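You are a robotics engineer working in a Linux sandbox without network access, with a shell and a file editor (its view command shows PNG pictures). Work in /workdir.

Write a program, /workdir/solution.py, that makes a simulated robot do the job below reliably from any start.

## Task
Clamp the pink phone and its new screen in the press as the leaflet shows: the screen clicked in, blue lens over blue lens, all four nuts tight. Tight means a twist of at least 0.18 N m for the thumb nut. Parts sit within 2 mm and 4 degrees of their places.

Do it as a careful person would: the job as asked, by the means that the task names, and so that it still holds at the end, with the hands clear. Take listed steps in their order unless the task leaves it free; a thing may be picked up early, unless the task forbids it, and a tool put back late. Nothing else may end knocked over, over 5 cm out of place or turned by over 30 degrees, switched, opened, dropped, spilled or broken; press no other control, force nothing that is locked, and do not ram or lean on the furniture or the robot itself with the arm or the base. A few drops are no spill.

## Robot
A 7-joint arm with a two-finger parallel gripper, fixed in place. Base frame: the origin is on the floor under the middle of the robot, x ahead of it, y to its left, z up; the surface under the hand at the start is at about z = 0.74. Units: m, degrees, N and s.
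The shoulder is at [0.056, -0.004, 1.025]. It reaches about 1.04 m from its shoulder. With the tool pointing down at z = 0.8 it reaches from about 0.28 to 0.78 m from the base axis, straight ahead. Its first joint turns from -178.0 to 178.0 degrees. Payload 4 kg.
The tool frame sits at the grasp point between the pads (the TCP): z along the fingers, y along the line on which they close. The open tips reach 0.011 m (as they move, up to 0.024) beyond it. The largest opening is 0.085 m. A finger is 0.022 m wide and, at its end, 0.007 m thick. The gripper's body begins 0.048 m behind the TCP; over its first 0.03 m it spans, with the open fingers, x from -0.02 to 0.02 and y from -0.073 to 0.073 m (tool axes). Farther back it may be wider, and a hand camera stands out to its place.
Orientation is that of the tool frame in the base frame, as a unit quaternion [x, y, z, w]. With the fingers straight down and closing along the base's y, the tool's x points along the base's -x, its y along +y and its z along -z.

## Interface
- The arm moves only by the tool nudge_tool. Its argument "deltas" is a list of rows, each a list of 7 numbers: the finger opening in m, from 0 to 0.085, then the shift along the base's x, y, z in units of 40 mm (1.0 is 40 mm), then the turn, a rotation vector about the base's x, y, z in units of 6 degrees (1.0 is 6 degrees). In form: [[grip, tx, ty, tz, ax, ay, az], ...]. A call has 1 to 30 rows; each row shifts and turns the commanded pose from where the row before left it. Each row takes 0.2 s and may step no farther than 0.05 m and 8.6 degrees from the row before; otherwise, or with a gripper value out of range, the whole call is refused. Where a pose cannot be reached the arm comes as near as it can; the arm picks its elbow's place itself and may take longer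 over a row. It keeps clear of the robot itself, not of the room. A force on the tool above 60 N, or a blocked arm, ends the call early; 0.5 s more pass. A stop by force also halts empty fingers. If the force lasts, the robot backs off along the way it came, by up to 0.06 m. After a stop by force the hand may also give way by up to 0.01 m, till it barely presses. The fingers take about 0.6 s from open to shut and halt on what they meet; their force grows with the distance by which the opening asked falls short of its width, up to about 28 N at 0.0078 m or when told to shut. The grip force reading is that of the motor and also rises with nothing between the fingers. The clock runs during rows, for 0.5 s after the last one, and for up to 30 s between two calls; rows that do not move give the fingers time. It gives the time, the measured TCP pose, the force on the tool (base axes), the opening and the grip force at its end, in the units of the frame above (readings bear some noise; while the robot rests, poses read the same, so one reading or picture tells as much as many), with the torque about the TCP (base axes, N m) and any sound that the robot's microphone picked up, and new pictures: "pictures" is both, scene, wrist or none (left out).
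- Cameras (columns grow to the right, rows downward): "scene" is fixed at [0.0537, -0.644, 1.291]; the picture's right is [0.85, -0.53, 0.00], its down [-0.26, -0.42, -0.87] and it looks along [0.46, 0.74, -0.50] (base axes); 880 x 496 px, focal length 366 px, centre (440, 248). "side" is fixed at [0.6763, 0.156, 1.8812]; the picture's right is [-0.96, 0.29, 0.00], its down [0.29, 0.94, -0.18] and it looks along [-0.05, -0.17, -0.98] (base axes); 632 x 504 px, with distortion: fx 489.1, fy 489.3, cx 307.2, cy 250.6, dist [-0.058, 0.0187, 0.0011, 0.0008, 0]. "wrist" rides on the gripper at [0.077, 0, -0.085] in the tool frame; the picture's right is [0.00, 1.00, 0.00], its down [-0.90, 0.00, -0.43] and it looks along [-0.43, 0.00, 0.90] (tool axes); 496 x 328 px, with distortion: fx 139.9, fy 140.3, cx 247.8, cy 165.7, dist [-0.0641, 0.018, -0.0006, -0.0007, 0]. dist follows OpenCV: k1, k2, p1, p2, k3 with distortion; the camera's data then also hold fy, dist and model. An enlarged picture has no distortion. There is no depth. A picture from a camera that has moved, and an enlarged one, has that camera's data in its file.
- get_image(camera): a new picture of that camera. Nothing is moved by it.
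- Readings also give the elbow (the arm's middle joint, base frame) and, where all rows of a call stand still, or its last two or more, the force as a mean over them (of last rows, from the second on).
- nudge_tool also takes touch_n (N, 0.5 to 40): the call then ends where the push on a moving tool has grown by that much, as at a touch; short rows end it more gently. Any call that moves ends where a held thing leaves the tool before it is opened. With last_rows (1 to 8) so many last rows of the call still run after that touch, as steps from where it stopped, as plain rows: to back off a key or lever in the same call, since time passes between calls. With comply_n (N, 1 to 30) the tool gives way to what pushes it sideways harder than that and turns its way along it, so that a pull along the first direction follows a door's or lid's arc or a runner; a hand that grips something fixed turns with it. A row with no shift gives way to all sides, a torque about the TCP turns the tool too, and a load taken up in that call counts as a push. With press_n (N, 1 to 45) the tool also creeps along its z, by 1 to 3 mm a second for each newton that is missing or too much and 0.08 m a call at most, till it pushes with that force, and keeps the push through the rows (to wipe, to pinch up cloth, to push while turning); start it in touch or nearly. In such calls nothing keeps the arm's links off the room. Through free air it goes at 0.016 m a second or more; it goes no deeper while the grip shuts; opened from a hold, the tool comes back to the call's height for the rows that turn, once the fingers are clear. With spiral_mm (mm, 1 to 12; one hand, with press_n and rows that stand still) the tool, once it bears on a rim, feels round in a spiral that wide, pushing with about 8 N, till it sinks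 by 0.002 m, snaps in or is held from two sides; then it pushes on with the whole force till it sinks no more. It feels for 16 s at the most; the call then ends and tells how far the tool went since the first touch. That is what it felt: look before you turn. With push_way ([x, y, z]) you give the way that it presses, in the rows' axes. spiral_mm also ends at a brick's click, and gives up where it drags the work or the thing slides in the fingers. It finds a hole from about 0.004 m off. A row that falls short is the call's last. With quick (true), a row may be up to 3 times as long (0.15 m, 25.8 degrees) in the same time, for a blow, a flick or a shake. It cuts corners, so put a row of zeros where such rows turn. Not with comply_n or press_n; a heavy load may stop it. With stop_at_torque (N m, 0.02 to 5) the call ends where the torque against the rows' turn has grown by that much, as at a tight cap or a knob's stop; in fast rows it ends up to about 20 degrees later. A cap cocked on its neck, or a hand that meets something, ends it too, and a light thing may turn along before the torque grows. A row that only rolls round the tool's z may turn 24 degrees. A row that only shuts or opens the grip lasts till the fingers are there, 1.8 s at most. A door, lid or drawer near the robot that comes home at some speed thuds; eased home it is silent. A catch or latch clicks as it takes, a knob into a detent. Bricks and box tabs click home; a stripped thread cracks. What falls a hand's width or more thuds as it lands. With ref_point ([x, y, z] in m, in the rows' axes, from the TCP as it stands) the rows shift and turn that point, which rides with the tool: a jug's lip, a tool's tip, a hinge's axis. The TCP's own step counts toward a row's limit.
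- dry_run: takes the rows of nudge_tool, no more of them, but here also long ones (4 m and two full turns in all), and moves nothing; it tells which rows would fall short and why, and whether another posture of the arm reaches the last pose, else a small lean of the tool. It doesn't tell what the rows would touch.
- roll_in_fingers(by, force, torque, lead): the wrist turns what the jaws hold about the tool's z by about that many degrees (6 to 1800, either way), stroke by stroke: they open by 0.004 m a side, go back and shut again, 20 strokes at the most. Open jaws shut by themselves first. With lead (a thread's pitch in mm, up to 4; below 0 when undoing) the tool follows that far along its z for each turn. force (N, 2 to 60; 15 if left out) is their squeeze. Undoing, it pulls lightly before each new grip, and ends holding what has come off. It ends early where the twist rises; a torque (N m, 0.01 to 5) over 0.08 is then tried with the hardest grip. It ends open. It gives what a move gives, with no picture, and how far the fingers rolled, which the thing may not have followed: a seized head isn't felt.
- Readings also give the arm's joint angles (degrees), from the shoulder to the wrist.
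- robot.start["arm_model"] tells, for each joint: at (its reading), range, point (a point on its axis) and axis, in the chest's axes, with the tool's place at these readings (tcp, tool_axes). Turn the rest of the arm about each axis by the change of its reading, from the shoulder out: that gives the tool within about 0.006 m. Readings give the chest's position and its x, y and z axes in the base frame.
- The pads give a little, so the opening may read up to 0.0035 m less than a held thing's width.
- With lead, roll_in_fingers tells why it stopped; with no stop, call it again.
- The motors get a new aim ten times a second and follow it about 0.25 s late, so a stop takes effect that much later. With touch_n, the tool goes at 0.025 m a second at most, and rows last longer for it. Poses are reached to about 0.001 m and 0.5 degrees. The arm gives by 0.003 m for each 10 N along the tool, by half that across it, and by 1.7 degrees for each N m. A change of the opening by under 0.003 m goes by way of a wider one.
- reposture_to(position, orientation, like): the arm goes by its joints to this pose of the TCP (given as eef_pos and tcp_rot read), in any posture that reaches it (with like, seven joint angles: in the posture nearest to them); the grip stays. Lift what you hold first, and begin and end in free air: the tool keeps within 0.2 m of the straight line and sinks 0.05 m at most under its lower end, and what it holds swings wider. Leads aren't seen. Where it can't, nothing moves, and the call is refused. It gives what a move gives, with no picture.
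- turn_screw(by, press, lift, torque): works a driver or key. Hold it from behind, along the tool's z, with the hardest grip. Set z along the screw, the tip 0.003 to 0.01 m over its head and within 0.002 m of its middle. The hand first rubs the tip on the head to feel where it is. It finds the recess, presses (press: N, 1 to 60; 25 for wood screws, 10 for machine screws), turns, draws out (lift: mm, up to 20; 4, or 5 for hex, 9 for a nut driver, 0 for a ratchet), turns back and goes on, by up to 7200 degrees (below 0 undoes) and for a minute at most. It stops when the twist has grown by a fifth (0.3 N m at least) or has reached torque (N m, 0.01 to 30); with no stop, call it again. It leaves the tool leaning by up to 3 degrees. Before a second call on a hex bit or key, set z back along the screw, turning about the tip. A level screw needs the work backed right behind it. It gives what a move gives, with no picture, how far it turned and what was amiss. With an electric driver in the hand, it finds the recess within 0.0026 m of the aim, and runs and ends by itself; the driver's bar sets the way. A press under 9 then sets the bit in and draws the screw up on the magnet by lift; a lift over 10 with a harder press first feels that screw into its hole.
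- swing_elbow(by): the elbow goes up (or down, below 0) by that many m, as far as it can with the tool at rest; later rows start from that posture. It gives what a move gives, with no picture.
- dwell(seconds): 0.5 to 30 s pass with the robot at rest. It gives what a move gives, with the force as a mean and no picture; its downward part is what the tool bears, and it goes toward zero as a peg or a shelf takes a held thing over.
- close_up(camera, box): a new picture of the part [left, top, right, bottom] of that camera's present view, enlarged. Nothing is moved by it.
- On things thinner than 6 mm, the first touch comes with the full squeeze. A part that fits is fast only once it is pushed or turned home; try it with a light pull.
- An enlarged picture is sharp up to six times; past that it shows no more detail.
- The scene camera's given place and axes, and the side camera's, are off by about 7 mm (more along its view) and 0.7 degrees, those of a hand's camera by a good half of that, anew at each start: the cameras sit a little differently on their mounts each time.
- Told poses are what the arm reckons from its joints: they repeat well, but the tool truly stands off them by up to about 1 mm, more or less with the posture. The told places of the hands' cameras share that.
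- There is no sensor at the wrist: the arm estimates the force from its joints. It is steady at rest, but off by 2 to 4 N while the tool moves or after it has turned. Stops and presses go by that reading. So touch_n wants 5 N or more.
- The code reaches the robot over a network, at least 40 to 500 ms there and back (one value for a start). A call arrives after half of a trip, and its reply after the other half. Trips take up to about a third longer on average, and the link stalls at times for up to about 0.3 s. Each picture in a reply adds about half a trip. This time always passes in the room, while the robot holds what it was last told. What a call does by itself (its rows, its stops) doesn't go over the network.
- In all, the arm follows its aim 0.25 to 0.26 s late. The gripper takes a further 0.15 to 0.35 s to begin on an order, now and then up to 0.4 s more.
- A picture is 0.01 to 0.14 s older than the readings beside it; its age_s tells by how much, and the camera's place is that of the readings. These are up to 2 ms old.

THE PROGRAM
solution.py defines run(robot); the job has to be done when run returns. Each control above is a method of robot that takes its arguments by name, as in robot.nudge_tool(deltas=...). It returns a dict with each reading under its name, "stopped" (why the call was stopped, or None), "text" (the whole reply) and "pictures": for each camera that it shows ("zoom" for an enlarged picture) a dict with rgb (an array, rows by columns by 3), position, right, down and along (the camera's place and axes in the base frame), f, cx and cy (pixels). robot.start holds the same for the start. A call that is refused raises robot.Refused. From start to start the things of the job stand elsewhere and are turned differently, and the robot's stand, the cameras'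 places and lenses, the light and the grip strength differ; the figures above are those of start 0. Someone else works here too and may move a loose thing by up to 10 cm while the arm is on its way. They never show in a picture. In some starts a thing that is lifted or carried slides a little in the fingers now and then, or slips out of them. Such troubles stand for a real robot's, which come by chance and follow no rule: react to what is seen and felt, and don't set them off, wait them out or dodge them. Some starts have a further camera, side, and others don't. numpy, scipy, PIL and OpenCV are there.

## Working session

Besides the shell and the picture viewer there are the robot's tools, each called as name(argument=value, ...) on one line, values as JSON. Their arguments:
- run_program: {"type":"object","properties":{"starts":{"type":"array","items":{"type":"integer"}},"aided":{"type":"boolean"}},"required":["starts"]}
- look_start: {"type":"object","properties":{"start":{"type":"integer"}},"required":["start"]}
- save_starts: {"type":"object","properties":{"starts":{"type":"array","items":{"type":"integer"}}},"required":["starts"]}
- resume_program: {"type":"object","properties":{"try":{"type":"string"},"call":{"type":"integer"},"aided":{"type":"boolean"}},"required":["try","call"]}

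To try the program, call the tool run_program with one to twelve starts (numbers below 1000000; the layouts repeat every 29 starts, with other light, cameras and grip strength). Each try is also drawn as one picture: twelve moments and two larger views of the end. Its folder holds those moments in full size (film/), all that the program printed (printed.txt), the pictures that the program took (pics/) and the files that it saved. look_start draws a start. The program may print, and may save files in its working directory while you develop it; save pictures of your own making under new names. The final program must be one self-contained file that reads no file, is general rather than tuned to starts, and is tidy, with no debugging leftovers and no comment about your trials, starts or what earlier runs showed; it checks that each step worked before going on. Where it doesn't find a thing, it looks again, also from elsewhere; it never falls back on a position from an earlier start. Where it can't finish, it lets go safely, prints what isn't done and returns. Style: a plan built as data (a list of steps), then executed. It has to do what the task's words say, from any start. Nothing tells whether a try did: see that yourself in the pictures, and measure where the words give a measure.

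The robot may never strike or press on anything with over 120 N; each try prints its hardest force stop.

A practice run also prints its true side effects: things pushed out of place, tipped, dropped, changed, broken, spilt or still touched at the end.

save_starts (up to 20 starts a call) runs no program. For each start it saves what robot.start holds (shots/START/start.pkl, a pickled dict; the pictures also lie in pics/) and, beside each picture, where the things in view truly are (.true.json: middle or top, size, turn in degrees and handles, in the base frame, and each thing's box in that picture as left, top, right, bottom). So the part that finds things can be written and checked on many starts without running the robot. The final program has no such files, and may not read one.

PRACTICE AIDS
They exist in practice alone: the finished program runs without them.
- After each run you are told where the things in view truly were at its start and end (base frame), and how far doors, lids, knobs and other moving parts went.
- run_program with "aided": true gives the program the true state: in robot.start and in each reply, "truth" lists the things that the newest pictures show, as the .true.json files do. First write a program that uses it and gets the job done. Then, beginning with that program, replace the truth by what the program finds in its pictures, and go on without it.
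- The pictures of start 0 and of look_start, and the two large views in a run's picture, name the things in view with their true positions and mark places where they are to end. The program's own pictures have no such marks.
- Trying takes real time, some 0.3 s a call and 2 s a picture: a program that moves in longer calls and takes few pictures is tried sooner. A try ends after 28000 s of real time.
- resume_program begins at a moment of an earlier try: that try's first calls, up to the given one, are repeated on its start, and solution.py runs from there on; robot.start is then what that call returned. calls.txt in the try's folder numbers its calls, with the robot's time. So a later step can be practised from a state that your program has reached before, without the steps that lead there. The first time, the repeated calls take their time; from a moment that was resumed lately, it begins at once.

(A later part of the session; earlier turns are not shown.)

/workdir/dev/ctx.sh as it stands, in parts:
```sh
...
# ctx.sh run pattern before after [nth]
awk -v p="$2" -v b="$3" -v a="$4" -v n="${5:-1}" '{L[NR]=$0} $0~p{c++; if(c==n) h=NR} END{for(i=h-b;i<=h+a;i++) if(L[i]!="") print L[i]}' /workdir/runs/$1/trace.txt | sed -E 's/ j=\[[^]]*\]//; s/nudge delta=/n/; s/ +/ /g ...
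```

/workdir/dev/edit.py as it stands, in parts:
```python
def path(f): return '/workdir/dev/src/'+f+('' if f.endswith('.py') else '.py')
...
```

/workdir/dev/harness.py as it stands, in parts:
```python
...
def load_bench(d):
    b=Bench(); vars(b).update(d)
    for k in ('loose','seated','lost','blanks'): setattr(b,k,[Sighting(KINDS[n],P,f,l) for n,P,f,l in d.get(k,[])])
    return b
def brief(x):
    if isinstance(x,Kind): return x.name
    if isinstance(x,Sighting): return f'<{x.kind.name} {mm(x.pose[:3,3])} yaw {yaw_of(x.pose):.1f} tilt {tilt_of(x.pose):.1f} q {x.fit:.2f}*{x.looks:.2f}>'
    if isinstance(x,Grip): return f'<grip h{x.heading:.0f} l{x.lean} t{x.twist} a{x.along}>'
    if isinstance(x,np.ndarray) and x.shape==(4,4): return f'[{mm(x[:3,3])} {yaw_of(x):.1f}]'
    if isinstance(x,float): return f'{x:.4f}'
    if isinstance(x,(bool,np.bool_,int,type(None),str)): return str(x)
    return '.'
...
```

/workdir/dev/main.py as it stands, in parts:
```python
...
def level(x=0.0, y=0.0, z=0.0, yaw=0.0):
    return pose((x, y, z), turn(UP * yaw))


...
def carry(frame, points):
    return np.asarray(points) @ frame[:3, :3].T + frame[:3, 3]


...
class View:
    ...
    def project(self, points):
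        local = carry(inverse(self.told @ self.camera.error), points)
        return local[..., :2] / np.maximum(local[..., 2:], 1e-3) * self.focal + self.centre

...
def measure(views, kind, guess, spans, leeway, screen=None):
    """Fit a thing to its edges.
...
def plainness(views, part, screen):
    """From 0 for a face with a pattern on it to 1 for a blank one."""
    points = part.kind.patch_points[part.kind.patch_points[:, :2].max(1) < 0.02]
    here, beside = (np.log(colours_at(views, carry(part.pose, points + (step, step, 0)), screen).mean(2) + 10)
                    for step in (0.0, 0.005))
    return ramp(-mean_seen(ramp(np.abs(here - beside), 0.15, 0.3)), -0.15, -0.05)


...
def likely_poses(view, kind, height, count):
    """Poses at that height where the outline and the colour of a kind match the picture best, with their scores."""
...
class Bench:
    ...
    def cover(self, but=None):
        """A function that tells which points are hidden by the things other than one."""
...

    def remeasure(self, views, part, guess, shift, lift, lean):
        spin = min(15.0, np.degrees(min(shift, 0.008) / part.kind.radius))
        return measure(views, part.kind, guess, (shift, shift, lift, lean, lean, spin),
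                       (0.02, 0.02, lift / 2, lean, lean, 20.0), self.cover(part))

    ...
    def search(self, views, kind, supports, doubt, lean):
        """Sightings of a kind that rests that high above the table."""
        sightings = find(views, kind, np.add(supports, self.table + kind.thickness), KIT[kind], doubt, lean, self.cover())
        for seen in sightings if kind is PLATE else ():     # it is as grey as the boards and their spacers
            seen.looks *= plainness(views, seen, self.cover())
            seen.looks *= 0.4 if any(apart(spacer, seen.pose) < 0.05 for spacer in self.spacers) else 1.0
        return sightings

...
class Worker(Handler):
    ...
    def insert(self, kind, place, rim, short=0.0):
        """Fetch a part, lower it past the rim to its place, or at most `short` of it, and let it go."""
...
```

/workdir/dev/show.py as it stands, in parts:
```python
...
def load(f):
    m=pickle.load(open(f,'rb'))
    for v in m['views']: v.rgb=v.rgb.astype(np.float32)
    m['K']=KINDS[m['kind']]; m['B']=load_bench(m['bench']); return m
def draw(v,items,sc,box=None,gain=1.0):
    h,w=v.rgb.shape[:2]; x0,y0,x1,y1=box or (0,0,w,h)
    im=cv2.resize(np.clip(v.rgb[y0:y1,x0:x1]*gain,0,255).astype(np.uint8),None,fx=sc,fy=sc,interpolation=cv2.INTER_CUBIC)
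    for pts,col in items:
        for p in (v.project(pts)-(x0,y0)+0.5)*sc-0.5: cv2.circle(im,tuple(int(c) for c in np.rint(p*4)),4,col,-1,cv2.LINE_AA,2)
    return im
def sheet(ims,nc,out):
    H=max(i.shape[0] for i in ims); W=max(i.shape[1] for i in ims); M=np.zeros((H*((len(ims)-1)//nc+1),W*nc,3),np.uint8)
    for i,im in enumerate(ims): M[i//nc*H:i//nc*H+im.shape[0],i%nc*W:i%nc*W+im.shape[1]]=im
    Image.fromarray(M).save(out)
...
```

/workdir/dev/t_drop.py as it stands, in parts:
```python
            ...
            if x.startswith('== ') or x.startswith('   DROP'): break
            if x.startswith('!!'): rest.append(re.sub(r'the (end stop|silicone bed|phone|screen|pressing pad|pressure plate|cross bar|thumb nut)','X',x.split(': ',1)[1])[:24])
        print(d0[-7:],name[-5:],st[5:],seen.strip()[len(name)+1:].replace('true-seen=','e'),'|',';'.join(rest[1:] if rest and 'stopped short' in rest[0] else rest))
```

```bash
cd /workdir; f() { cat runs/025_start$1/trace.txt | sed -E 's/ j=\[[^]]*\]//; s/nudge delta=/n/; s/ +/ /g; s/pressure plate/plate/g; s/true-seen=/e/; s/end stop/S/g; s/remeasure/rm/' ; }; f 33 | sed -n '/stock4/,$p' | grep -E "<S|!!|touch|n3 .*w=0.0[0-2]" | grep -v locate | head -34 | cut -c1-125; cat > dev/showall.py <<'EOF'
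import sys
from show import *
out,sc,nc=sys.argv[1],float(sys.argv[2]),int(sys.argv[3]); ims=[]
for a in sys.argv[4:]:
    f,_,k=a.partition(':'); m=load(f); K=m['K']
    for i in (map(int,k) if k else range(len(m['views']))):
        v=m['views'][i]; ims.append(draw(v,[(carry(m['pose'],K.points[K.role!='foot'][::2]),(0,255,0))],sc,None,min(2.5,max(1,100/v.rgb.mean()))))
sheet(ims,nc,out)
EOF
grep -h study runs/025_start33/trace.txt runs/025_start39/trace.txt | cut -c1-130
```

```text
 <S [461.2 484.2 763.6] yaw -46.6 tilt 0.0 q 0.49*1.00> e[3.7 0. 9.4] tilt 31
 > pick <S [461.2 484.2 763.6] yaw -46.6 tilt 0.0 q 0.49*1.00> <grip h180 l0.0 t0.0 a0.0>
 m020 study 4 views cpu 7 <S [459.2 482.1 767.7] yaw -53.9 tilt 31.2 q 0.95*1.00> e[ 0.7 0.1 -0. ] tilt 31
 > pick <S [459.2 482.1 767.7] yaw -53.9 tilt 31.2 q 0.49*1.00> <grip h180 l0.0 t0.0 a0.0>
 m022 study 4 views cpu 6 <S [459. 481.9 767.4] yaw -54.0 tilt 31.1 q 0.92*1.00> e[0.9 0.3 0.3] tilt 31
323 n12 touch=10 t=583.8 p=[0.4564,0.4805,0.7714] F=[1.1,1.7,0.1] w=0.0343 
324 n1 touch=10 t=584.6 p=[0.4565,0.4805,0.7715] F=[0.2,0.0,0.2] w=0.0343 
325 n3 t=586.4 p=[0.4565,0.4808,0.7729] F=[-0.4,-1.1,3.0] w=0.0281 
!! set the second S: the S is not in the fingers
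327 n11 touch=6 t=588.5 p=[0.4563,0.4803,0.7728] F=[0.0,-0.3,2.0] w=0.0276 row 3: TOUCH 
 <S [454. 464.9 816.4] yaw -57.0 tilt 14.8 q 0.68*0.96> e[ 4.4 16.9 -47. ] tilt 93
 > pick <S [454. 464.9 816.4] yaw -57.0 tilt 14.8 q 0.68*0.96> <grip h180 l0.0 t0.0 a0.0>
 m024 study 4 views cpu 7 <S [460.4 478.9 799.1] yaw -53.6 tilt 16.2 q 0.31*0.36> e[ -1.6 0.3 -30.5] tilt 93
!! set the second S: the S is not where it was seen
!! set the second S: no S is to be seen
 <S [465. 487.9 763.7] yaw -53.8 tilt 0.0 q 0.71*1.00> e[-3.6 -7.1 7.3] tilt 93
 > pick <S [465. 487.9 763.7] yaw -53.8 tilt 0.0 q 0.71*1.00> <grip h180 l0.0 t0.0 a0.0>
 m026 study 4 views cpu 6 <S [466.3 486. 775.9] yaw -53.9 tilt 3.4 q 0.47*1.00> e[-5.6 -5. -5.2] tilt 93
 > pick <S [466.3 486. 775.9] yaw -53.9 tilt 3.4 q 0.71*1.00> <grip h180 l0.0 t0.0 a0.0>
 m028 study 4 views cpu 6 <S [467.8 486.1 768.2] yaw -55.4 tilt 17.5 q 0.46*1.00> e[-7. -1.3 3.3] tilt 93
 > pick <S [467.8 486.1 768.2] yaw -55.4 tilt 17.5 q 0.71*1.00> <grip h180 l0.0 t0.0 a0.0>
 m030 study 4 views cpu 6 <S [465.2 486.3 773.3] yaw -54.3 tilt 11.0 q 0.47*1.00> e[-6. -5. -3.5] tilt 93
 > pick <S [465.2 486.3 773.3] yaw -54.3 tilt 11.0 q 0.71*1.00> <grip h180 l0.0 t0.0 a0.0>
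 m032 study 4 views cpu 6 <S [463.7 484.7 775.7] yaw -54.2 tilt 7.0 q 0.47*1.00> e[-3.8 -4. -5.5] tilt 93
 > pick <S [463.7 484.7 775.7] yaw -54.2 tilt 7.0 q 0.71*1.00> <grip h180 l0.0 t0.0 a0.0>
 m034 study 4 views cpu 6 <S [463.7 484.5 775.9] yaw -54.0 tilt 6.8 q 0.48*1.00> e[-3.7 -3.9 -5.7] tilt 93
490 n12 touch=10 t=871.8 p=[0.4636,0.4838,0.7812] F=[0.5,0.0,-0.3] w=0.0343 
491 n1 touch=10 t=872.7 p=[0.4636,0.4842,0.7817] F=[-0.1,0.2,-0.2] w=0.0343 
492 n3 t=874.3 p=[0.4636,0.4842,0.7817] F=[-0.2,-0.4,-0.1] w=0.024 
!! set the second S: the S is not in the fingers
494 n15 touch=6 t=876.5 p=[0.4635,0.4842,0.7817] F=[-0.5,-0.1,0.5] w=0.024 row 3: TOUCH 
 <S [464.6 489.6 763.6] yaw 126.2 tilt 0.0 q 0.55*1.00> e[ 7. -0.5 7.4] tilt 93
 > pick <S [464.6 489.6 763.6] yaw 126.2 tilt 0.0 q 0.55*1.00> <grip h180 l0.0 t0.0 a0.0>
 m036 study 4 views cpu 6 <S [466.6 486.1 775.9] yaw 126.0 tilt 4.0 q 0.53*1.00> e[ 4.3 3.3 -4.7] tilt 93
   m003 study 4 views cpu 7 <end stop [650.9  97.6 764.7] yaw 179.5 tilt 6.7 q 0.90*1.00> true-seen=[0.2 0.8 0.4] tilt 173
   m008 study 4 views cpu 6 <end stop [648.7 154.9 784.9] yaw 38.9 tilt 11.7 q 0.93*1.00> true-seen=[-0.4 -0.9 -0.1] tilt 168
   m020 study 4 views cpu 7 <end stop [459.2 482.1 767.7] yaw -53.9 tilt 31.2 q 0.95*1.00> true-seen=[ 0.7  0.1 -0. ] tilt 31
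   m022 study 4 views cpu 6 <end stop [459.  481.9 767.4] yaw -54.0 tilt 31.1 q 0.92*1.00> true-seen=[0.9 0.3 0.3] tilt 31
   m024 study 4 views cpu 7 <end stop [460.4 478.9 799.1] yaw -53.6 tilt 16.2 q 0.31*0.36> true-seen=[ -1.6   0.3 -30.5] tilt 93
   m026 study 4 views cpu 6 <end stop [466.3 486.  775.9] yaw -53.9 tilt 3.4 q 0.47*1.00> true-seen=[-5.6 -5.  -5.2] tilt 93
   m028 study 4 views cpu 6 <end stop [467.8 486.1 768.2] yaw -55.4 tilt 17.5 q 0.46*1.00> true-seen=[-7.  -1.3  3.3] tilt 93
   m030 study 4 views cpu 6 <end stop [465.2 486.3 773.3] yaw -54.3 tilt 11.0 q 0.47*1.00> true-seen=[-6.  -5.  -3.5] tilt 93
   m032 study 4 views cpu 6 <end stop [463.7 484.7 775.7] yaw -54.2 tilt 7.0 q 0.47*1.00> true-seen=[-3.8 -4.  -5.5] tilt 93
   m034 study 4 views cpu 6 <end stop [463.7 484.5 775.9] yaw -54.0 tilt 6.8 q 0.48*1.00> true-seen=[-3.7 -3.9 -5.7] tilt 93
   m036 study 4 views cpu 6 <end stop [466.6 486.1 775.9] yaw 126.0 tilt 4.0 q 0.53*1.00> true-seen=[ 4.3  3.3 -4.7] tilt 93
   m038 study 4 views cpu 5 <end stop [466.7 486.  774.1] yaw 126.3 tilt 0.1 q 0.55*1.00> true-seen=[ 4.9  3.1 -3.1] tilt 93
   m040 study 4 views cpu 6 <end stop [466.5 486.3 775.7] yaw 126.0 tilt 3.4 q 0.52*1.00> true-seen=[ 4.6  3.3 -4.7] tilt 93
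   m041 study 4 views cpu 4 <pressing pad [632.4 170.7 785.3] yaw 94.4 tilt 0.6 q 0.99*1.00> true-seen=[ 0.6 -0.7 -0.8] tilt 2
   m043 study 4 views cpu 3 <pressing pad [632.3 170.8 785. ] yaw 94.4 tilt 0.6 q 0.99*1.00> true-seen=[ 0.7 -0.8 -0.5] tilt 2
   m061 study 4 views cpu 5 <cross bar [641.4 199.9 799.8] yaw 0.5 tilt 0.1 q 0.47*0.92> true-seen=[-0.4 -3.9 -1.8] tilt 90
   m063 study 4 views cpu 4 <cross bar [747.  -63.4 774.5] yaw 89.7 tilt 19.8 q 0.38*1.00> true-seen=[  2.4  -8.7 -13.8] tilt 0
   m065 study 4 views cpu 4 <cross bar [642.  195.8 798.4] yaw 0.7 tilt 14.3 q 0.49*0.93> true-seen=[ 0.1  1.  -0.5] tilt 90
   m067 study 4 views cpu 5 <cross bar [641.9 201.1 787.9] yaw 1.5 tilt 3.7 q 0.45*1.00> true-seen=[ 0.4 -3.1 10.1] tilt 90
   m069 study 4 views cpu 3 <cross bar [642.  196.6 797.1] yaw -0.1 tilt 13.1 q 0.44*0.97> true-seen=[-0.   2.5  0.8] tilt 90
   m071 study 4 views cpu 4 <cross bar [643.4 202.7 801.1] yaw -0.1 tilt 4.7 q 0.49*1.00> true-seen=[-1.4 -4.2 -3.1] tilt 90
   m073 study 4 views cpu 4 <cross bar [642.6 202.8 802.1] yaw 0.1 tilt 2.2 q 0.43*0.96> true-seen=[-0.7 -4.7 -4.1] tilt 90
   m075 study 4 views cpu 4 <cross bar [742.2 -65.9 780.3] yaw 88.2 tilt 13.0 q 0.40*1.00> true-seen=[ 10.   -6.  -19.4] tilt 0
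   m077 study 4 views cpu 4 <cross bar [748.7 -68.8 777. ] yaw 89.4 tilt 7.2 q 0.35*1.00> true-seen=[  1.7  -3.3 -16. ] tilt 0
```

```bash
cd /workdir/dev; cat > /tmp/t2.py <<'EOF'
import sys; sys.path.insert(0,'/workdir/dev')
from show import *
cv2.setNumThreads(1)
d=pickle.load(open('/workdir/runs/025_start32/stock0.pkl','rb'))
V=d['views']
for v in V: v.rgb=v.rgb.astype(np.float32)
b=load_bench(d['bench'])
for s in sorted(b.search(V,PLATE,(0,SPACER),0.002,0),key=lambda s:-s.quality)[:6]: print(brief(s),round(s.outline,2))
T=level(0.602,-0.283,0.759,88)
s=measure(V,PLATE,T,(0.003,0.003,0.002,0,0,2),(0.02,0.02,0.001,.05,.05,20),b.cover()); print('true',brief(s),s.outline,plainness(V,s,b.cover()))
for v in V: print([ (round(float(sc),2),brief(p)) for sc,p in likely_poses(v,PLATE,0.7535,3)])
ims=[]
for v in V[:2]:
    c=v.project(T[:3,3]).astype(int); box=(max(0,c[0]-110),max(0,c[1]-75),c[0]+110,c[1]+75)
    ims.append(draw(v,[(carry(T,PLATE.points[PLATE.role=='top'][::4]),(0,255,0))],2.2,box))
sheet(ims,2,'/tmp/a.png')
EOF
python3 /tmp/t2.py
```

```text
<pressure plate [ 601.8 -282.4  759. ] yaw 87.5 tilt 0.0 q 0.67*1.00> 0.91
<pressure plate [ 602.4 -293.3  750.1] yaw 88.0 tilt 0.0 q 0.44*1.00> 0.76
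<pressure plate [983.1 619.3 748.4] yaw 26.0 tilt 0.0 q 0.11*0.33> 0.42
<pressure plate [631.9 178.9 748.2] yaw 88.3 tilt 0.0 q 0.85*0.00> 0.94
<pressure plate [628.  186.3 758.9] yaw 88.5 tilt 0.0 q 0.78*0.00> 0.94
<pressure plate [ 707.2 -299.2  746.8] yaw 87.5 tilt 0.0 q 0.97*0.00> 0.98
true <pressure plate [ 601.8 -282.4  758.9] yaw 87.6 tilt 0.0 q 0.67*1.00> 0.9096826290642773 1.0
[(1.07, '[[ 600.7 -298.7  753.5] 88.2]'), (1.01, '[[ 604.3 -281.   753.5] 88.2]'), (0.9, '[[ 575.9 -295.2  753.5] 88.2]')]
[(1.32, '[[ 600.7 -284.5  753.5] 88.2]'), (1.13, '[[ 707.2 -295.2  753.5] 88.2]'), (1.08, '[[ 604.3 -266.8  753.5] 88.2]')]
[(1.12, '[[ 707.2 -291.   753.5] 88.2]'), (1.12, '[[ 600.7 -287.4  753.5] 88.2]'), (1.05, '[[ 657.5 -291.   753.5] 81.9]')]
[(1.17, '[[632.7 181.1 753.5] 88.2]'), (1.08, '[[636.2 202.4 753.5] 88.2]'), (1.02, '[[607.8  14.2 753.5] 88.2]')]
[(1.2, '[[632.7 183.3 753.5] 88.2]'), (1.09, '[[980.7 623.7 753.5] 31.5]'), (1.08, '[[632.7 204.6 753.5] 88.2]')]
```

View /tmp/a.png

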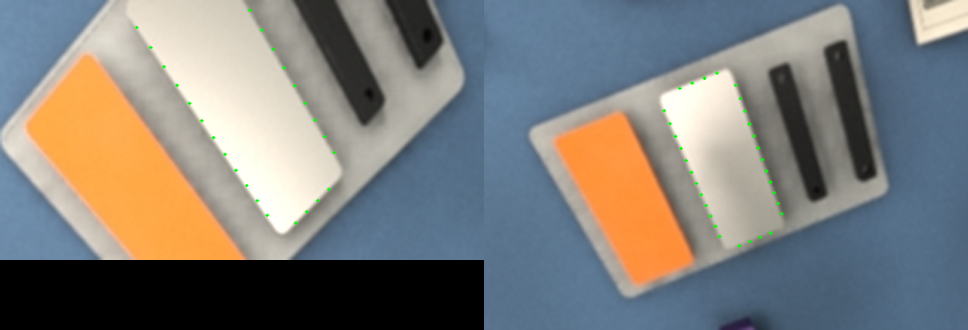

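```bash
cd /workdir; ls; ls dev dev/src; wc -l dev/src/*.py; cat dev/src/00_head.py dev/src/10_geom.py dev/src/20_arm.py
```

```text
dev
pics
runs
shots
solution.py
start0
dev:
__pycache__
build.sh
cal0.npy
cal0.py
cal1.npy
cal1.py
ctx.sh
dev_solution.py
edit.py
exp_nut023.py
harness.py
lib0.py
main.py
mont.py
prof.py
show.py
showall.py
src
src_v1
src_v2
t_board.py
t_case.py
t_col.py
t_drop.py
t_find.py
t_hand.py
t_ins.py
t_plate.py
t_reach.py
t_slip.py
t_stock.py
truth.py
tw.py
vis0.py

dev/src:
00_head.py
10_geom.py
20_arm.py
30_cam.py
40_kinds.py
50_fit.py
60_bench.py
65_grip.py
70_work.py
75_build.py
80_plan.py
   15 dev/src/00_head.py
   70 dev/src/10_geom.py
  158 dev/src/20_arm.py
   80 dev/src/30_cam.py
  151 dev/src/40_kinds.py
  292 dev/src/50_fit.py
  180 dev/src/60_bench.py
   44 dev/src/65_grip.py
  246 dev/src/70_work.py
  242 dev/src/75_build.py
   47 dev/src/80_plan.py
 1525 total
"""Clamp a phone and its new screen in the screen press, in the order of the leaflet.

The hand camera surveys the table and is calibrated on the press. Each part is then measured by its
edges before it is gripped, again in the fingers together with the press, and once more after it has
been let go. Lengths are in m, angles in degrees; poses are 4 x 4 matrices.
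"""
from dataclasses import dataclass
from itertools import cycle, product

import cv2
import numpy as np
from scipy.ndimage import gaussian_filter1d, maximum_filter1d
from scipy.optimize import least_squares
from scipy.spatial.transform import Rotation


# ---------------------------------------------------------------- poses

UP = np.array([0.0, 0.0, 1.0])


class Trouble(Exception):
    """A step did not work out."""


def turn(vector):
    return Rotation.from_rotvec(vector, degrees=True).as_matrix()


def turn_of(matrix):
    return Rotation.from_matrix(matrix[:3, :3]).as_rotvec(degrees=True)


def pose(position=(0, 0, 0), rotation=np.eye(3)):
    result = np.eye(4)
    result[:3, :3], result[:3, 3] = rotation, position
    return result


def level(x=0.0, y=0.0, z=0.0, yaw=0.0):
    return pose((x, y, z), turn(UP * yaw))


def shifted(frame, by):
    return pose(frame[:3, 3] + by, frame[:3, :3])


def inverse(frame):
    return pose(-frame[:3, :3].T @ frame[:3, 3], frame[:3, :3].T)


def carry(frame, points):
    return np.asarray(points) @ frame[:3, :3].T + frame[:3, 3]


def yaw_of(frame):
    return np.degrees(np.arctan2(frame[1, 0], frame[0, 0]))


def tilt_of(frame):
    return np.degrees(np.arccos(min(1.0, abs(frame[2, 2]))))


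def wrap(angle, period=360.0):
    return (angle + period / 2) % period - period / 2


def gap(frame, other):
    """Shift and rotation vector, in base axes, that take one pose to the other."""
    return other[:3, 3] - frame[:3, 3], turn_of(other[:3, :3] @ frame[:3, :3].T)


def apart(frame, other):
    """The distance between two poses, seen from above."""
    return np.linalg.norm(frame[:2, 3] - other[:2, 3])


def between(frame, other, share):
    shift, rotation = gap(frame, other)
    return pose(frame[:3, 3] + share * shift, turn(share * rotation) @ frame[:3, :3])


def ramp(value, low, high):
    return np.clip((value - low) / (high - low), 0.0, 1.0)


# ---------------------------------------------------------------- the arm

FINGERS_DOWN = pose(rotation=np.diag([1.0, -1.0, -1.0]))    # with the camera on the +x side
WIDEST = 0.085
ROLL_LIMIT = 150.0      # keeps the last joint off its end


def tip_reach(opening):
    """How far the finger tips stand beyond the TCP; they swing on links as they close."""
    link = 0.05715
    return 0.0241 - link + np.sqrt(link ** 2 - (opening / 2 - 0.0055) ** 2)


def hand_boxes(opening):
    """The hand as boxes (lowest corner, highest corner) in the tool frame, the fingers' first."""
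    tip, inner = tip_reach(opening), opening / 2
    boxes = []
    for half, near, far, back, front in ((0.011, inner, inner + 0.008, tip - 0.02, tip),
                                         (0.012, inner, inner + 0.015, tip - 0.045, tip - 0.02),
                                         (0.020, inner / 2, inner + 0.032, -0.08, tip - 0.042)):
        boxes += [((-half, near, back), (half, far, front)), ((-half, -far, back), (half, -near, front))]
    boxes += [((-0.020, -0.066, -0.10), (0.020, 0.066, -0.048)),     # palm and knuckles
              ((-0.045, -0.047, -0.31), (0.045, 0.047, -0.065)),     # wrist
              ((0.030, -0.047, -0.18), (0.100, 0.047, -0.065))]      # camera
    return np.array(boxes)


class Arm:
    """Moves the tool by rows and keeps track of the commanded pose."""

    def __init__(self, robot):
        self.robot = robot
        self.reading = robot.start
        self.aim = self.pose
        self.grip = WIDEST
        self.heard = ""
        model = robot.start["arm_model"]
        joints = np.array(model["point"]) @ np.array(robot.start["chest axes"]) + robot.start["chest position"]
        self.shoulder = np.array([*joints[0][:2], joints[1][2]])
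        self.hand_length = np.linalg.norm(np.subtract(model["tcp"], model["point"][5]))
        self.reach = np.linalg.norm(joints[3] - joints[1]) + np.linalg.norm(joints[5] - joints[3]) - 0.018

    @property
    def pose(self):
        return pose(self.reading["eef_pos"], Rotation.from_quat(self.reading["tcp_rot"]).as_matrix())

    @property
    def opening(self):
        return self.reading["grip_width"]

    def wrist(self, tool):
        return tool[:3, 3] - self.hand_length * tool[:3, 2]

    def bearing(self, point):
        return np.degrees(np.arctan2(point[1] - self.shoulder[1], point[0] - self.shoulder[0]))

    def split(self, tool):
        """The tool's lean from straight down (a rotation vector) and its heading from the arm's bearing."""
        axis = np.cross(-UP, tool[:3, 2])
        sine = np.linalg.norm(axis)
        lean = axis / max(sine, 1e-9) * np.degrees(np.arctan2(sine, -tool[2, 2]))
        return lean, wrap(yaw_of(turn(-lean) @ tool[:3, :3]) - self.bearing(self.wrist(tool)))

    def can_reach(self, tool):
        span = self.wrist(tool) - self.shoulder
        return (np.linalg.norm(span) < self.reach and np.linalg.norm(span[:2]) > 0.25
                and abs(self.split(tool)[1]) < ROLL_LIMIT)

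    def command(self, name, **arguments):
        """Any call after which the commanded pose is to be taken as the measured one."""
        self.reading = getattr(self.robot, name)(**arguments)
        self.aim = self.pose
        self.heard += str(self.reading.get("heard", ""))
        return self.reading

    def follow(self, poses, **options):
        """Go through the poses, one row each. Returns why the arm stopped short, or None."""
        for first in range(0, len(poses), 30):
            path = [self.aim, *poses[first:first + 30]]
            rows = [[self.grip, *(shift / 0.04).tolist(), *(rotation / 6).tolist()]
                    for shift, rotation in map(gap, path, path[1:])]
            self.reading = self.robot.nudge_tool(deltas=rows, **options)
            self.aim, stopped = path[-1], self.reading["stopped"]
            self.heard += str(self.reading.get("heard", ""))
            if stopped and "on the row's line" in stopped:
                self.aim = min((between(start, end, share) for start, end in zip(path, path[1:])
                                for share in np.linspace(0, 1, 11)),
                               key=lambda frame: np.linalg.norm(gap(frame, self.pose)[0]))
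                return stopped
            if stopped or any(key.startswith("out of reach") for key in self.reading):
                self.aim = self.pose
                return stopped or "out of reach"
        return None

    def line(self, target, step=0.02, **options):
        shift, rotation = gap(self.aim, target)
        count = max(1, int(np.ceil(max(np.linalg.norm(shift) / step, np.linalg.norm(rotation) / 5))))
        return self.follow([between(self.aim, target, (row + 1) / count) for row in range(count)], **options)

    def rest(self, rows=2, **options):
        return self.follow([self.aim] * rows, **options)

    def lift(self, by, step=0.01):
        return self.line(shifted(self.aim, UP * by), step)

    def lower(self, height, step=0.001, touch_n=6):
        """Go straight down to that height or till the tool bears, going on after a graze; True if it bears."""
        for _ in range(8):
            before = self.pose[2, 3]
            if not self.line(shifted(self.aim, UP * (height - self.aim[2, 3])), step, touch_n=touch_n):
                return False
            if before - self.pose[2, 3] < 0.0006:
                break
        return True

    def trim(self):
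        """In free air, take up half of the difference between the measured and the commanded pose."""
        self.aim = between(self.aim, self.pose, 0.5)

    def settle(self, target, radius, within=0.0004):
        """Come so near the target that no point within the radius is off by more; the joints stick a little."""
        stopped = self.line(target, 0.005, touch_n=10)
        for attempt in range(12):
            shift, rotation = gap(self.pose, target)
            off = max(np.linalg.norm(shift[:2]) + radius * abs(np.radians(rotation[2])), abs(shift[2]) * 0.7)
            if stopped or off < within * (1 + attempt / 10):
                break
            self.trim()
            stopped = self.line(target)
        return stopped

        self.grip = float(np.clip(opening, 0.0, WIDEST))
        self.rest(3)

    def sweep_path(self, stations, step=0.04):
        """Poses through the stations with the wrist on straight lines, the hand rolling the way its joint allows."""
        poses, roll = [], self.reading["joint angles"][6]
        for start, target in zip(stations, stations[1:]):
            (lean0, heading0), (lean1, heading1) = self.split(start), self.split(target)
            heading0 = roll + wrap(heading0 - roll)
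            roll = heading0 + wrap(heading1 - heading0) if np.allclose(start[:3, :3], target[:3, :3]) else heading1
            wrist0, wrist1 = self.wrist(start), self.wrist(target)
            yaw0, yaw1 = heading0 + self.bearing(wrist0), roll + self.bearing(wrist1)
            tipping = np.linalg.norm(lean1 - lean0)
            size = max(np.linalg.norm(wrist1 - wrist0) + self.hand_length * np.radians(tipping),
                       (abs(yaw1 - yaw0) + tipping) * 0.005)
            count = max(1, int(np.ceil(size / step)))
            for part in (np.arange(count) + 0.5) / count:
                rotation = turn(lean0 + part * (lean1 - lean0)) @ turn(UP * (yaw0 + part * (yaw1 - yaw0)))
                rotation = rotation @ FINGERS_DOWN[:3, :3]
                poses.append(pose(wrist0 + part * (wrist1 - wrist0) + self.hand_length * rotation[:, 2], rotation))
            poses.append(target)
        return poses

    def sweep(self, target):
        return self.follow(self.sweep_path([self.aim, target]))
```

```bash
cd /workdir; cat dev/src/30_cam.py dev/src/40_kinds.py
```

```text
# ---------------------------------------------------------------- the hand camera

def camera_pose(picture):
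    axes = np.array([picture["right"], picture["down"], picture["along"]]).T
    return pose(picture["position"], Rotation.from_matrix(axes).as_matrix())


class Camera:
    """The hand camera; `error` is how it truly sits against its told place."""

    def __init__(self, robot, arm):
        self.robot, self.arm = robot, arm
        self.lens = robot.start["pictures"]["wrist"]
        self.mount = inverse(arm.pose) @ camera_pose(self.lens)
        self.error = np.eye(4)

    def shoot(self, box):
        height, width = self.lens["rgb"].shape[:2]
        box = np.clip(np.round(box), 0, (width, height, width, height))
        picture = self.robot.close_up(camera="wrist", box=[int(edge) for edge in box])["pictures"]["zoom"]
        return View(picture, self, self.arm.opening)

    def look_at(self, points, margin=0.01):
        """An enlarged picture that holds the points."""
        local = carry(inverse(self.arm.pose @ self.mount @ self.error), points)
        depth = np.maximum(local[:, 2:], 0.03)
        pixels = local[:, :2] / depth * self.lens["f"] + (self.lens["cx"], self.lens["cy"])
        border = margin / depth * self.lens["f"]
        size = np.array(self.lens["rgb"].shape[1::-1])
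        low, high = np.clip((pixels - border).min(0), 0, size), np.clip((pixels + border).max(0), 0, size)
        half = size / 2 * max(((high - low) / size).max(), 1 / 6)
        middle = np.clip((low + high) / 2, half, size - half)
        return self.shoot((*(middle - half), *(middle + half)))

    def look_wide(self):
        """Most of the view beyond the finger tips."""
        height, width = self.lens["rgb"].shape[:2]
        return self.shoot((0.17 * width, 0, 0.83 * width, 0.62 * height))

    def tool_for(self, position, rotation):
        """The pose of the tool, so turned, that puts the camera at this position."""
        return pose(position - rotation @ self.mount[:3, 3], rotation)


class View:
    """One picture with the place it was taken from."""

    def __init__(self, picture, camera, opening):
        self.rgb = np.ascontiguousarray(picture["rgb"][..., :3], np.float32)
        self.told, self.camera, self.opening = camera_pose(picture), camera, opening
        self.tool = self.told @ inverse(camera.mount)
        self.focal, self.centre = picture["f"], np.array([picture["cx"], picture["cy"]]) - 0.5

    @property
    def eye(self):
        return (self.told @ self.camera.error)[:3, 3]

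    def project(self, points):
        local = carry(inverse(self.told @ self.camera.error), points)
        return local[..., :2] / np.maximum(local[..., 2:], 1e-3) * self.focal + self.centre

    def sample(self, pixels):
        """Colours at a two-dimensional array of pixels; NaN outside the picture."""
        pixels = np.clip(pixels, -10, 5000).astype(np.float32)
        return cv2.remap(self.rgb, pixels, None, cv2.INTER_LINEAR, borderValue=(np.nan,) * 3)

    def hidden_by(self, frame, boxes, points):
        """Which points lie behind or in any of the boxes, which are given in that frame."""
        eye, points = carry(inverse(frame), self.eye), carry(inverse(frame), points)
        hidden = np.zeros(points.shape[:-1], bool)
        for low, high in boxes:
            first, second = (low - eye) / (points - eye + 1e-12), (high - eye) / (points - eye + 1e-12)
            enter, leave = np.minimum(first, second).max(-1), np.maximum(first, second).min(-1)
            hidden |= (enter < leave) & (enter < 1) & (leave > 0)
        return hidden

    def behind_hand(self, points):
        return self.hidden_by(self.tool, hand_boxes(self.opening)[:7], points)


# ---------------------------------------------------------------- what the things look like

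def hues(rgb):
    """How much redder and how much bluer than green, as logarithms, and the brightness."""
    logs = np.log(rgb + 6.0)
    return logs[..., 0] - logs[..., 1], logs[..., 2] - logs[..., 1], rgb.mean(-1)


def purple(red, blue, _):
    return ramp(red, -0.05, 0.12) * ramp(blue, 0.18, 0.35)


def pink(red, blue, _):
    return ramp(red, 0.08, 0.25) * ramp(blue, -0.2, -0.05) * ramp(red - blue, -0.1, 0.05)


def orange(red, blue, _):
    return ramp(red, 0.1, 0.25) * ramp(-blue, 0.2, 0.45)


def brass(red, blue, light):
    glare = 0.8 * ramp(light, 225, 245)
    return np.maximum(ramp(-blue, 0.1, 0.35) * ramp(red, -0.2, -0.05) * ramp(-red, -0.5, -0.38), glare)


def azure(red, blue, light):
    return ramp(blue - red, 0.64, 0.84) * ramp(light, 25, 45)


def grey(red, blue, light):
    return ramp(-np.hypot(red, blue), -0.4, -0.22) * ramp(light, 35, 60)


def white(red, blue, light):
    return grey(red, blue, light) * ramp(light, 50, 110)


def black(red, blue, light):
    return ramp(-light, -85, -45) * ramp(red - blue, -0.7, -0.4)


def charcoal(red, blue, light):
    return ramp(-light, -110, -75) * ramp(-np.hypot(red, blue), -0.38, -0.25)


def rectangle(length, width, corner=0.0, at=(0.0, 0.0)):
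    """Anticlockwise, with the corners cut off."""
    x, y = length / 2, width / 2
    half = [(x, corner - y), (x, y - corner), (x - corner, y), (corner - x, y)]
    return np.array(half + [(-u, -v) for u, v in half]) + at


def circle(radius, at=(0.0, 0.0), sides=16):
    angles = (np.arange(sides) + 0.5) * 2 * np.pi / sides
    return radius * np.c_[np.cos(angles), np.sin(angles)] + at


def edge_points(polygon, spacing, skip_corners):
    """Points on a polygon's sides, with the direction of each side."""
    points, ways = [], []
    for start, end in zip(polygon, np.roll(polygon, -1, 0)):
        length = np.linalg.norm(end - start)
        if length < 1e-6 or (skip_corners and np.abs(end - start).min() > 1e-6):
            continue
        count = max(1, round(length / spacing))
        points += [start + (end - start) * (index + 0.5) / count for index in range(count)]
        ways += [(end - start) / length] * count
    return np.pad(points, ((0, 0), (0, 1))), np.pad(ways, ((0, 0), (0, 1)))


def points_inside(polygon, spacing):
    low, high = polygon.min(0), polygon.max(0)
    grid = np.mgrid[low[0] + spacing / 2:high[0]:spacing, low[1] + spacing / 2:high[1]:spacing].reshape(2, -1).T
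    contour = (polygon * 1000).astype(np.float32)
    keep = [cv2.pointPolygonTest(contour, tuple(point * 1000), False) > 0 for point in grid]
    return np.pad(grid[keep], ((0, 0), (0, 1)))


@dataclass(eq=False)
class Kind:
    """A flat-topped thing. Its frame lies in its top face, with x along its length."""
    name: str
    outline: np.ndarray
    thickness: float
    colour: object                  # of the top face along its edges
    period: float = 180.0           # the turn after which its outline repeats
    cutouts: tuple = ()             # holes and dark fields in the top face
    marks: tuple = ()               # (polygon, depth) of what shows in a recess
    patch: tuple = None             # (polygon, colour) by which it is told, if not the whole face
    lens: bool = False              # whether it has a blue lens at its +x end
    grips: tuple = ()               # (heading of the hand on it, width between the fingers)
    hang: float = 0.0               # how far it is to hang below the finger tips
    slope: float = 0.0              # of a face that leans back
    blocks: tuple = ()              # (lowest, highest) corners of the areas that make it up, if not one
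    rests: float = 0.0              # how high above the table it is laid out

    def __post_init__(self):
        self.radius = np.linalg.norm(self.outline, axis=1).max()
        spacing = self.radius / 28
        rim, ways = edge_points(self.outline, spacing, skip_corners=self.period >= 180)
        pieces = [(rim, ways, "top")]
        if self.thickness:
            pieces.append((rim[::2] - UP * self.thickness, ways[::2], "foot"))
        pieces += [(*edge_points(cutout[::-1], spacing * 1.5, False), "cutout") for cutout in self.cutouts]
        for polygon, depth in self.marks:
            points, ways = edge_points(polygon, spacing, True)
            pieces.append((points - UP * depth, ways, "mark"))
        lean = turn((self.slope, 0, 0)).T
        self.points = np.vstack([points for points, _, _ in pieces]) @ lean
        self.ways = np.vstack([ways for _, ways, _ in pieces]) @ lean
        self.walls = np.cross(self.ways, UP @ lean)
        self.role = np.concatenate([[role] * len(points) for points, _, role in pieces])
        self.patch = self.patch or (self.outline, self.colour)
        self.patch_points = points_inside(self.patch[0], self.radius / 10) @ lean
        self.solid = np.vstack([self.points, points_inside(self.outline, 0.01) @ lean])
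        self.boxes = np.array([((*low, -self.thickness), (*high, 0.0))
                               for low, high in self.blocks or [(self.outline.min(0), self.outline.max(0))]])


SLAB = rectangle(0.136, 0.059, 0.009)
ACROSS = (0.0, 180.0)
SPACER = 0.011
PIN_X, PIN_Y, PIN_HEIGHT = 0.0786, 0.022, 0.014
STUD_X, STUD_Y, STUD_HEIGHT = 0.036, 0.047, 0.052
THREAD_PITCH = 0.001

PRESS = Kind("press", rectangle(0.226, 0.124, 0.007), 0.014, grey)
LEAFLET = Kind("leaflet", rectangle(0.42, 0.322, 0.005, at=(0.0, 0.161)), 0.0, white, 360.0, slope=55.0)
STOP = Kind("end stop",
            np.array([(-0.0381, -0.01), (0.0381, -0.01), (0.0381, 0.024), (0.0315, 0.024), (0.0301, 0.022),
                      (0.0301, 0.01), (-0.0301, 0.01), (-0.0301, 0.022), (-0.0315, 0.024), (-0.0381, 0.024)]),
            0.024, purple, 360.0, cutouts=(circle(0.0033, (-PIN_Y, 0)), circle(0.0033, (PIN_Y, 0))),
            grips=((0.0, 0.020), (180.0, 0.020), (90.0, 0.0762), (-90.0, 0.0762)), hang=0.006,
            blocks=(((-0.0381, -0.01), (0.0381, 0.01)), ((-0.0381, 0.01), (-0.0301, 0.024)),
                    ((0.0301, 0.01), (0.0381, 0.024))))
BED = Kind("silicone bed", SLAB, 0.006, azure, grips=tuple((way, 0.059) for way in ACROSS), hang=0.001, rests=SPACER)
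PHONE = Kind("phone", SLAB, 0.008, pink, lens=True, patch=(rectangle(0.044, 0.046, at=(0.033, 0)), charcoal),
             marks=((rectangle(0.1324, 0.0557, 0.009), 0.001), (rectangle(0.062, 0.046, at=(-0.022, 0)), 0.001)),
             grips=BED.grips, hang=0.0015, rests=SPACER)
DISPLAY = rectangle(0.1084, 0.0510)
SCREEN = Kind("screen", rectangle(0.1334, 0.0563, 0.008), 0.0025, white, cutouts=(DISPLAY,), lens=True,
              patch=(DISPLAY, black), grips=tuple((way, 0.056) for way in ACROSS), hang=-0.0017, rests=SPACER)
PAD = Kind("pressing pad", SLAB, 0.007, orange, grips=BED.grips, hang=0.0015, rests=SPACER)
PLATE = Kind("pressure plate", SLAB, 0.008, grey, grips=BED.grips, hang=0.0015, rests=SPACER)
BAR = Kind("cross bar", rectangle(0.1136, 0.0177, 0.003), 0.010, black,
           cutouts=(circle(0.0035, (-STUD_Y, 0)), circle(0.0035, (STUD_Y, 0))),
           grips=tuple((way, 0.018) for way in ACROSS), hang=0.002, rests=SPACER)
NUT = Kind("thumb nut", circle(0.013, sides=12), 0.014, brass, 30.0, cutouts=(circle(0.0033),),
           grips=tuple((way, 0.0251) for way in range(0, 360, 30)), hang=0.003)
```

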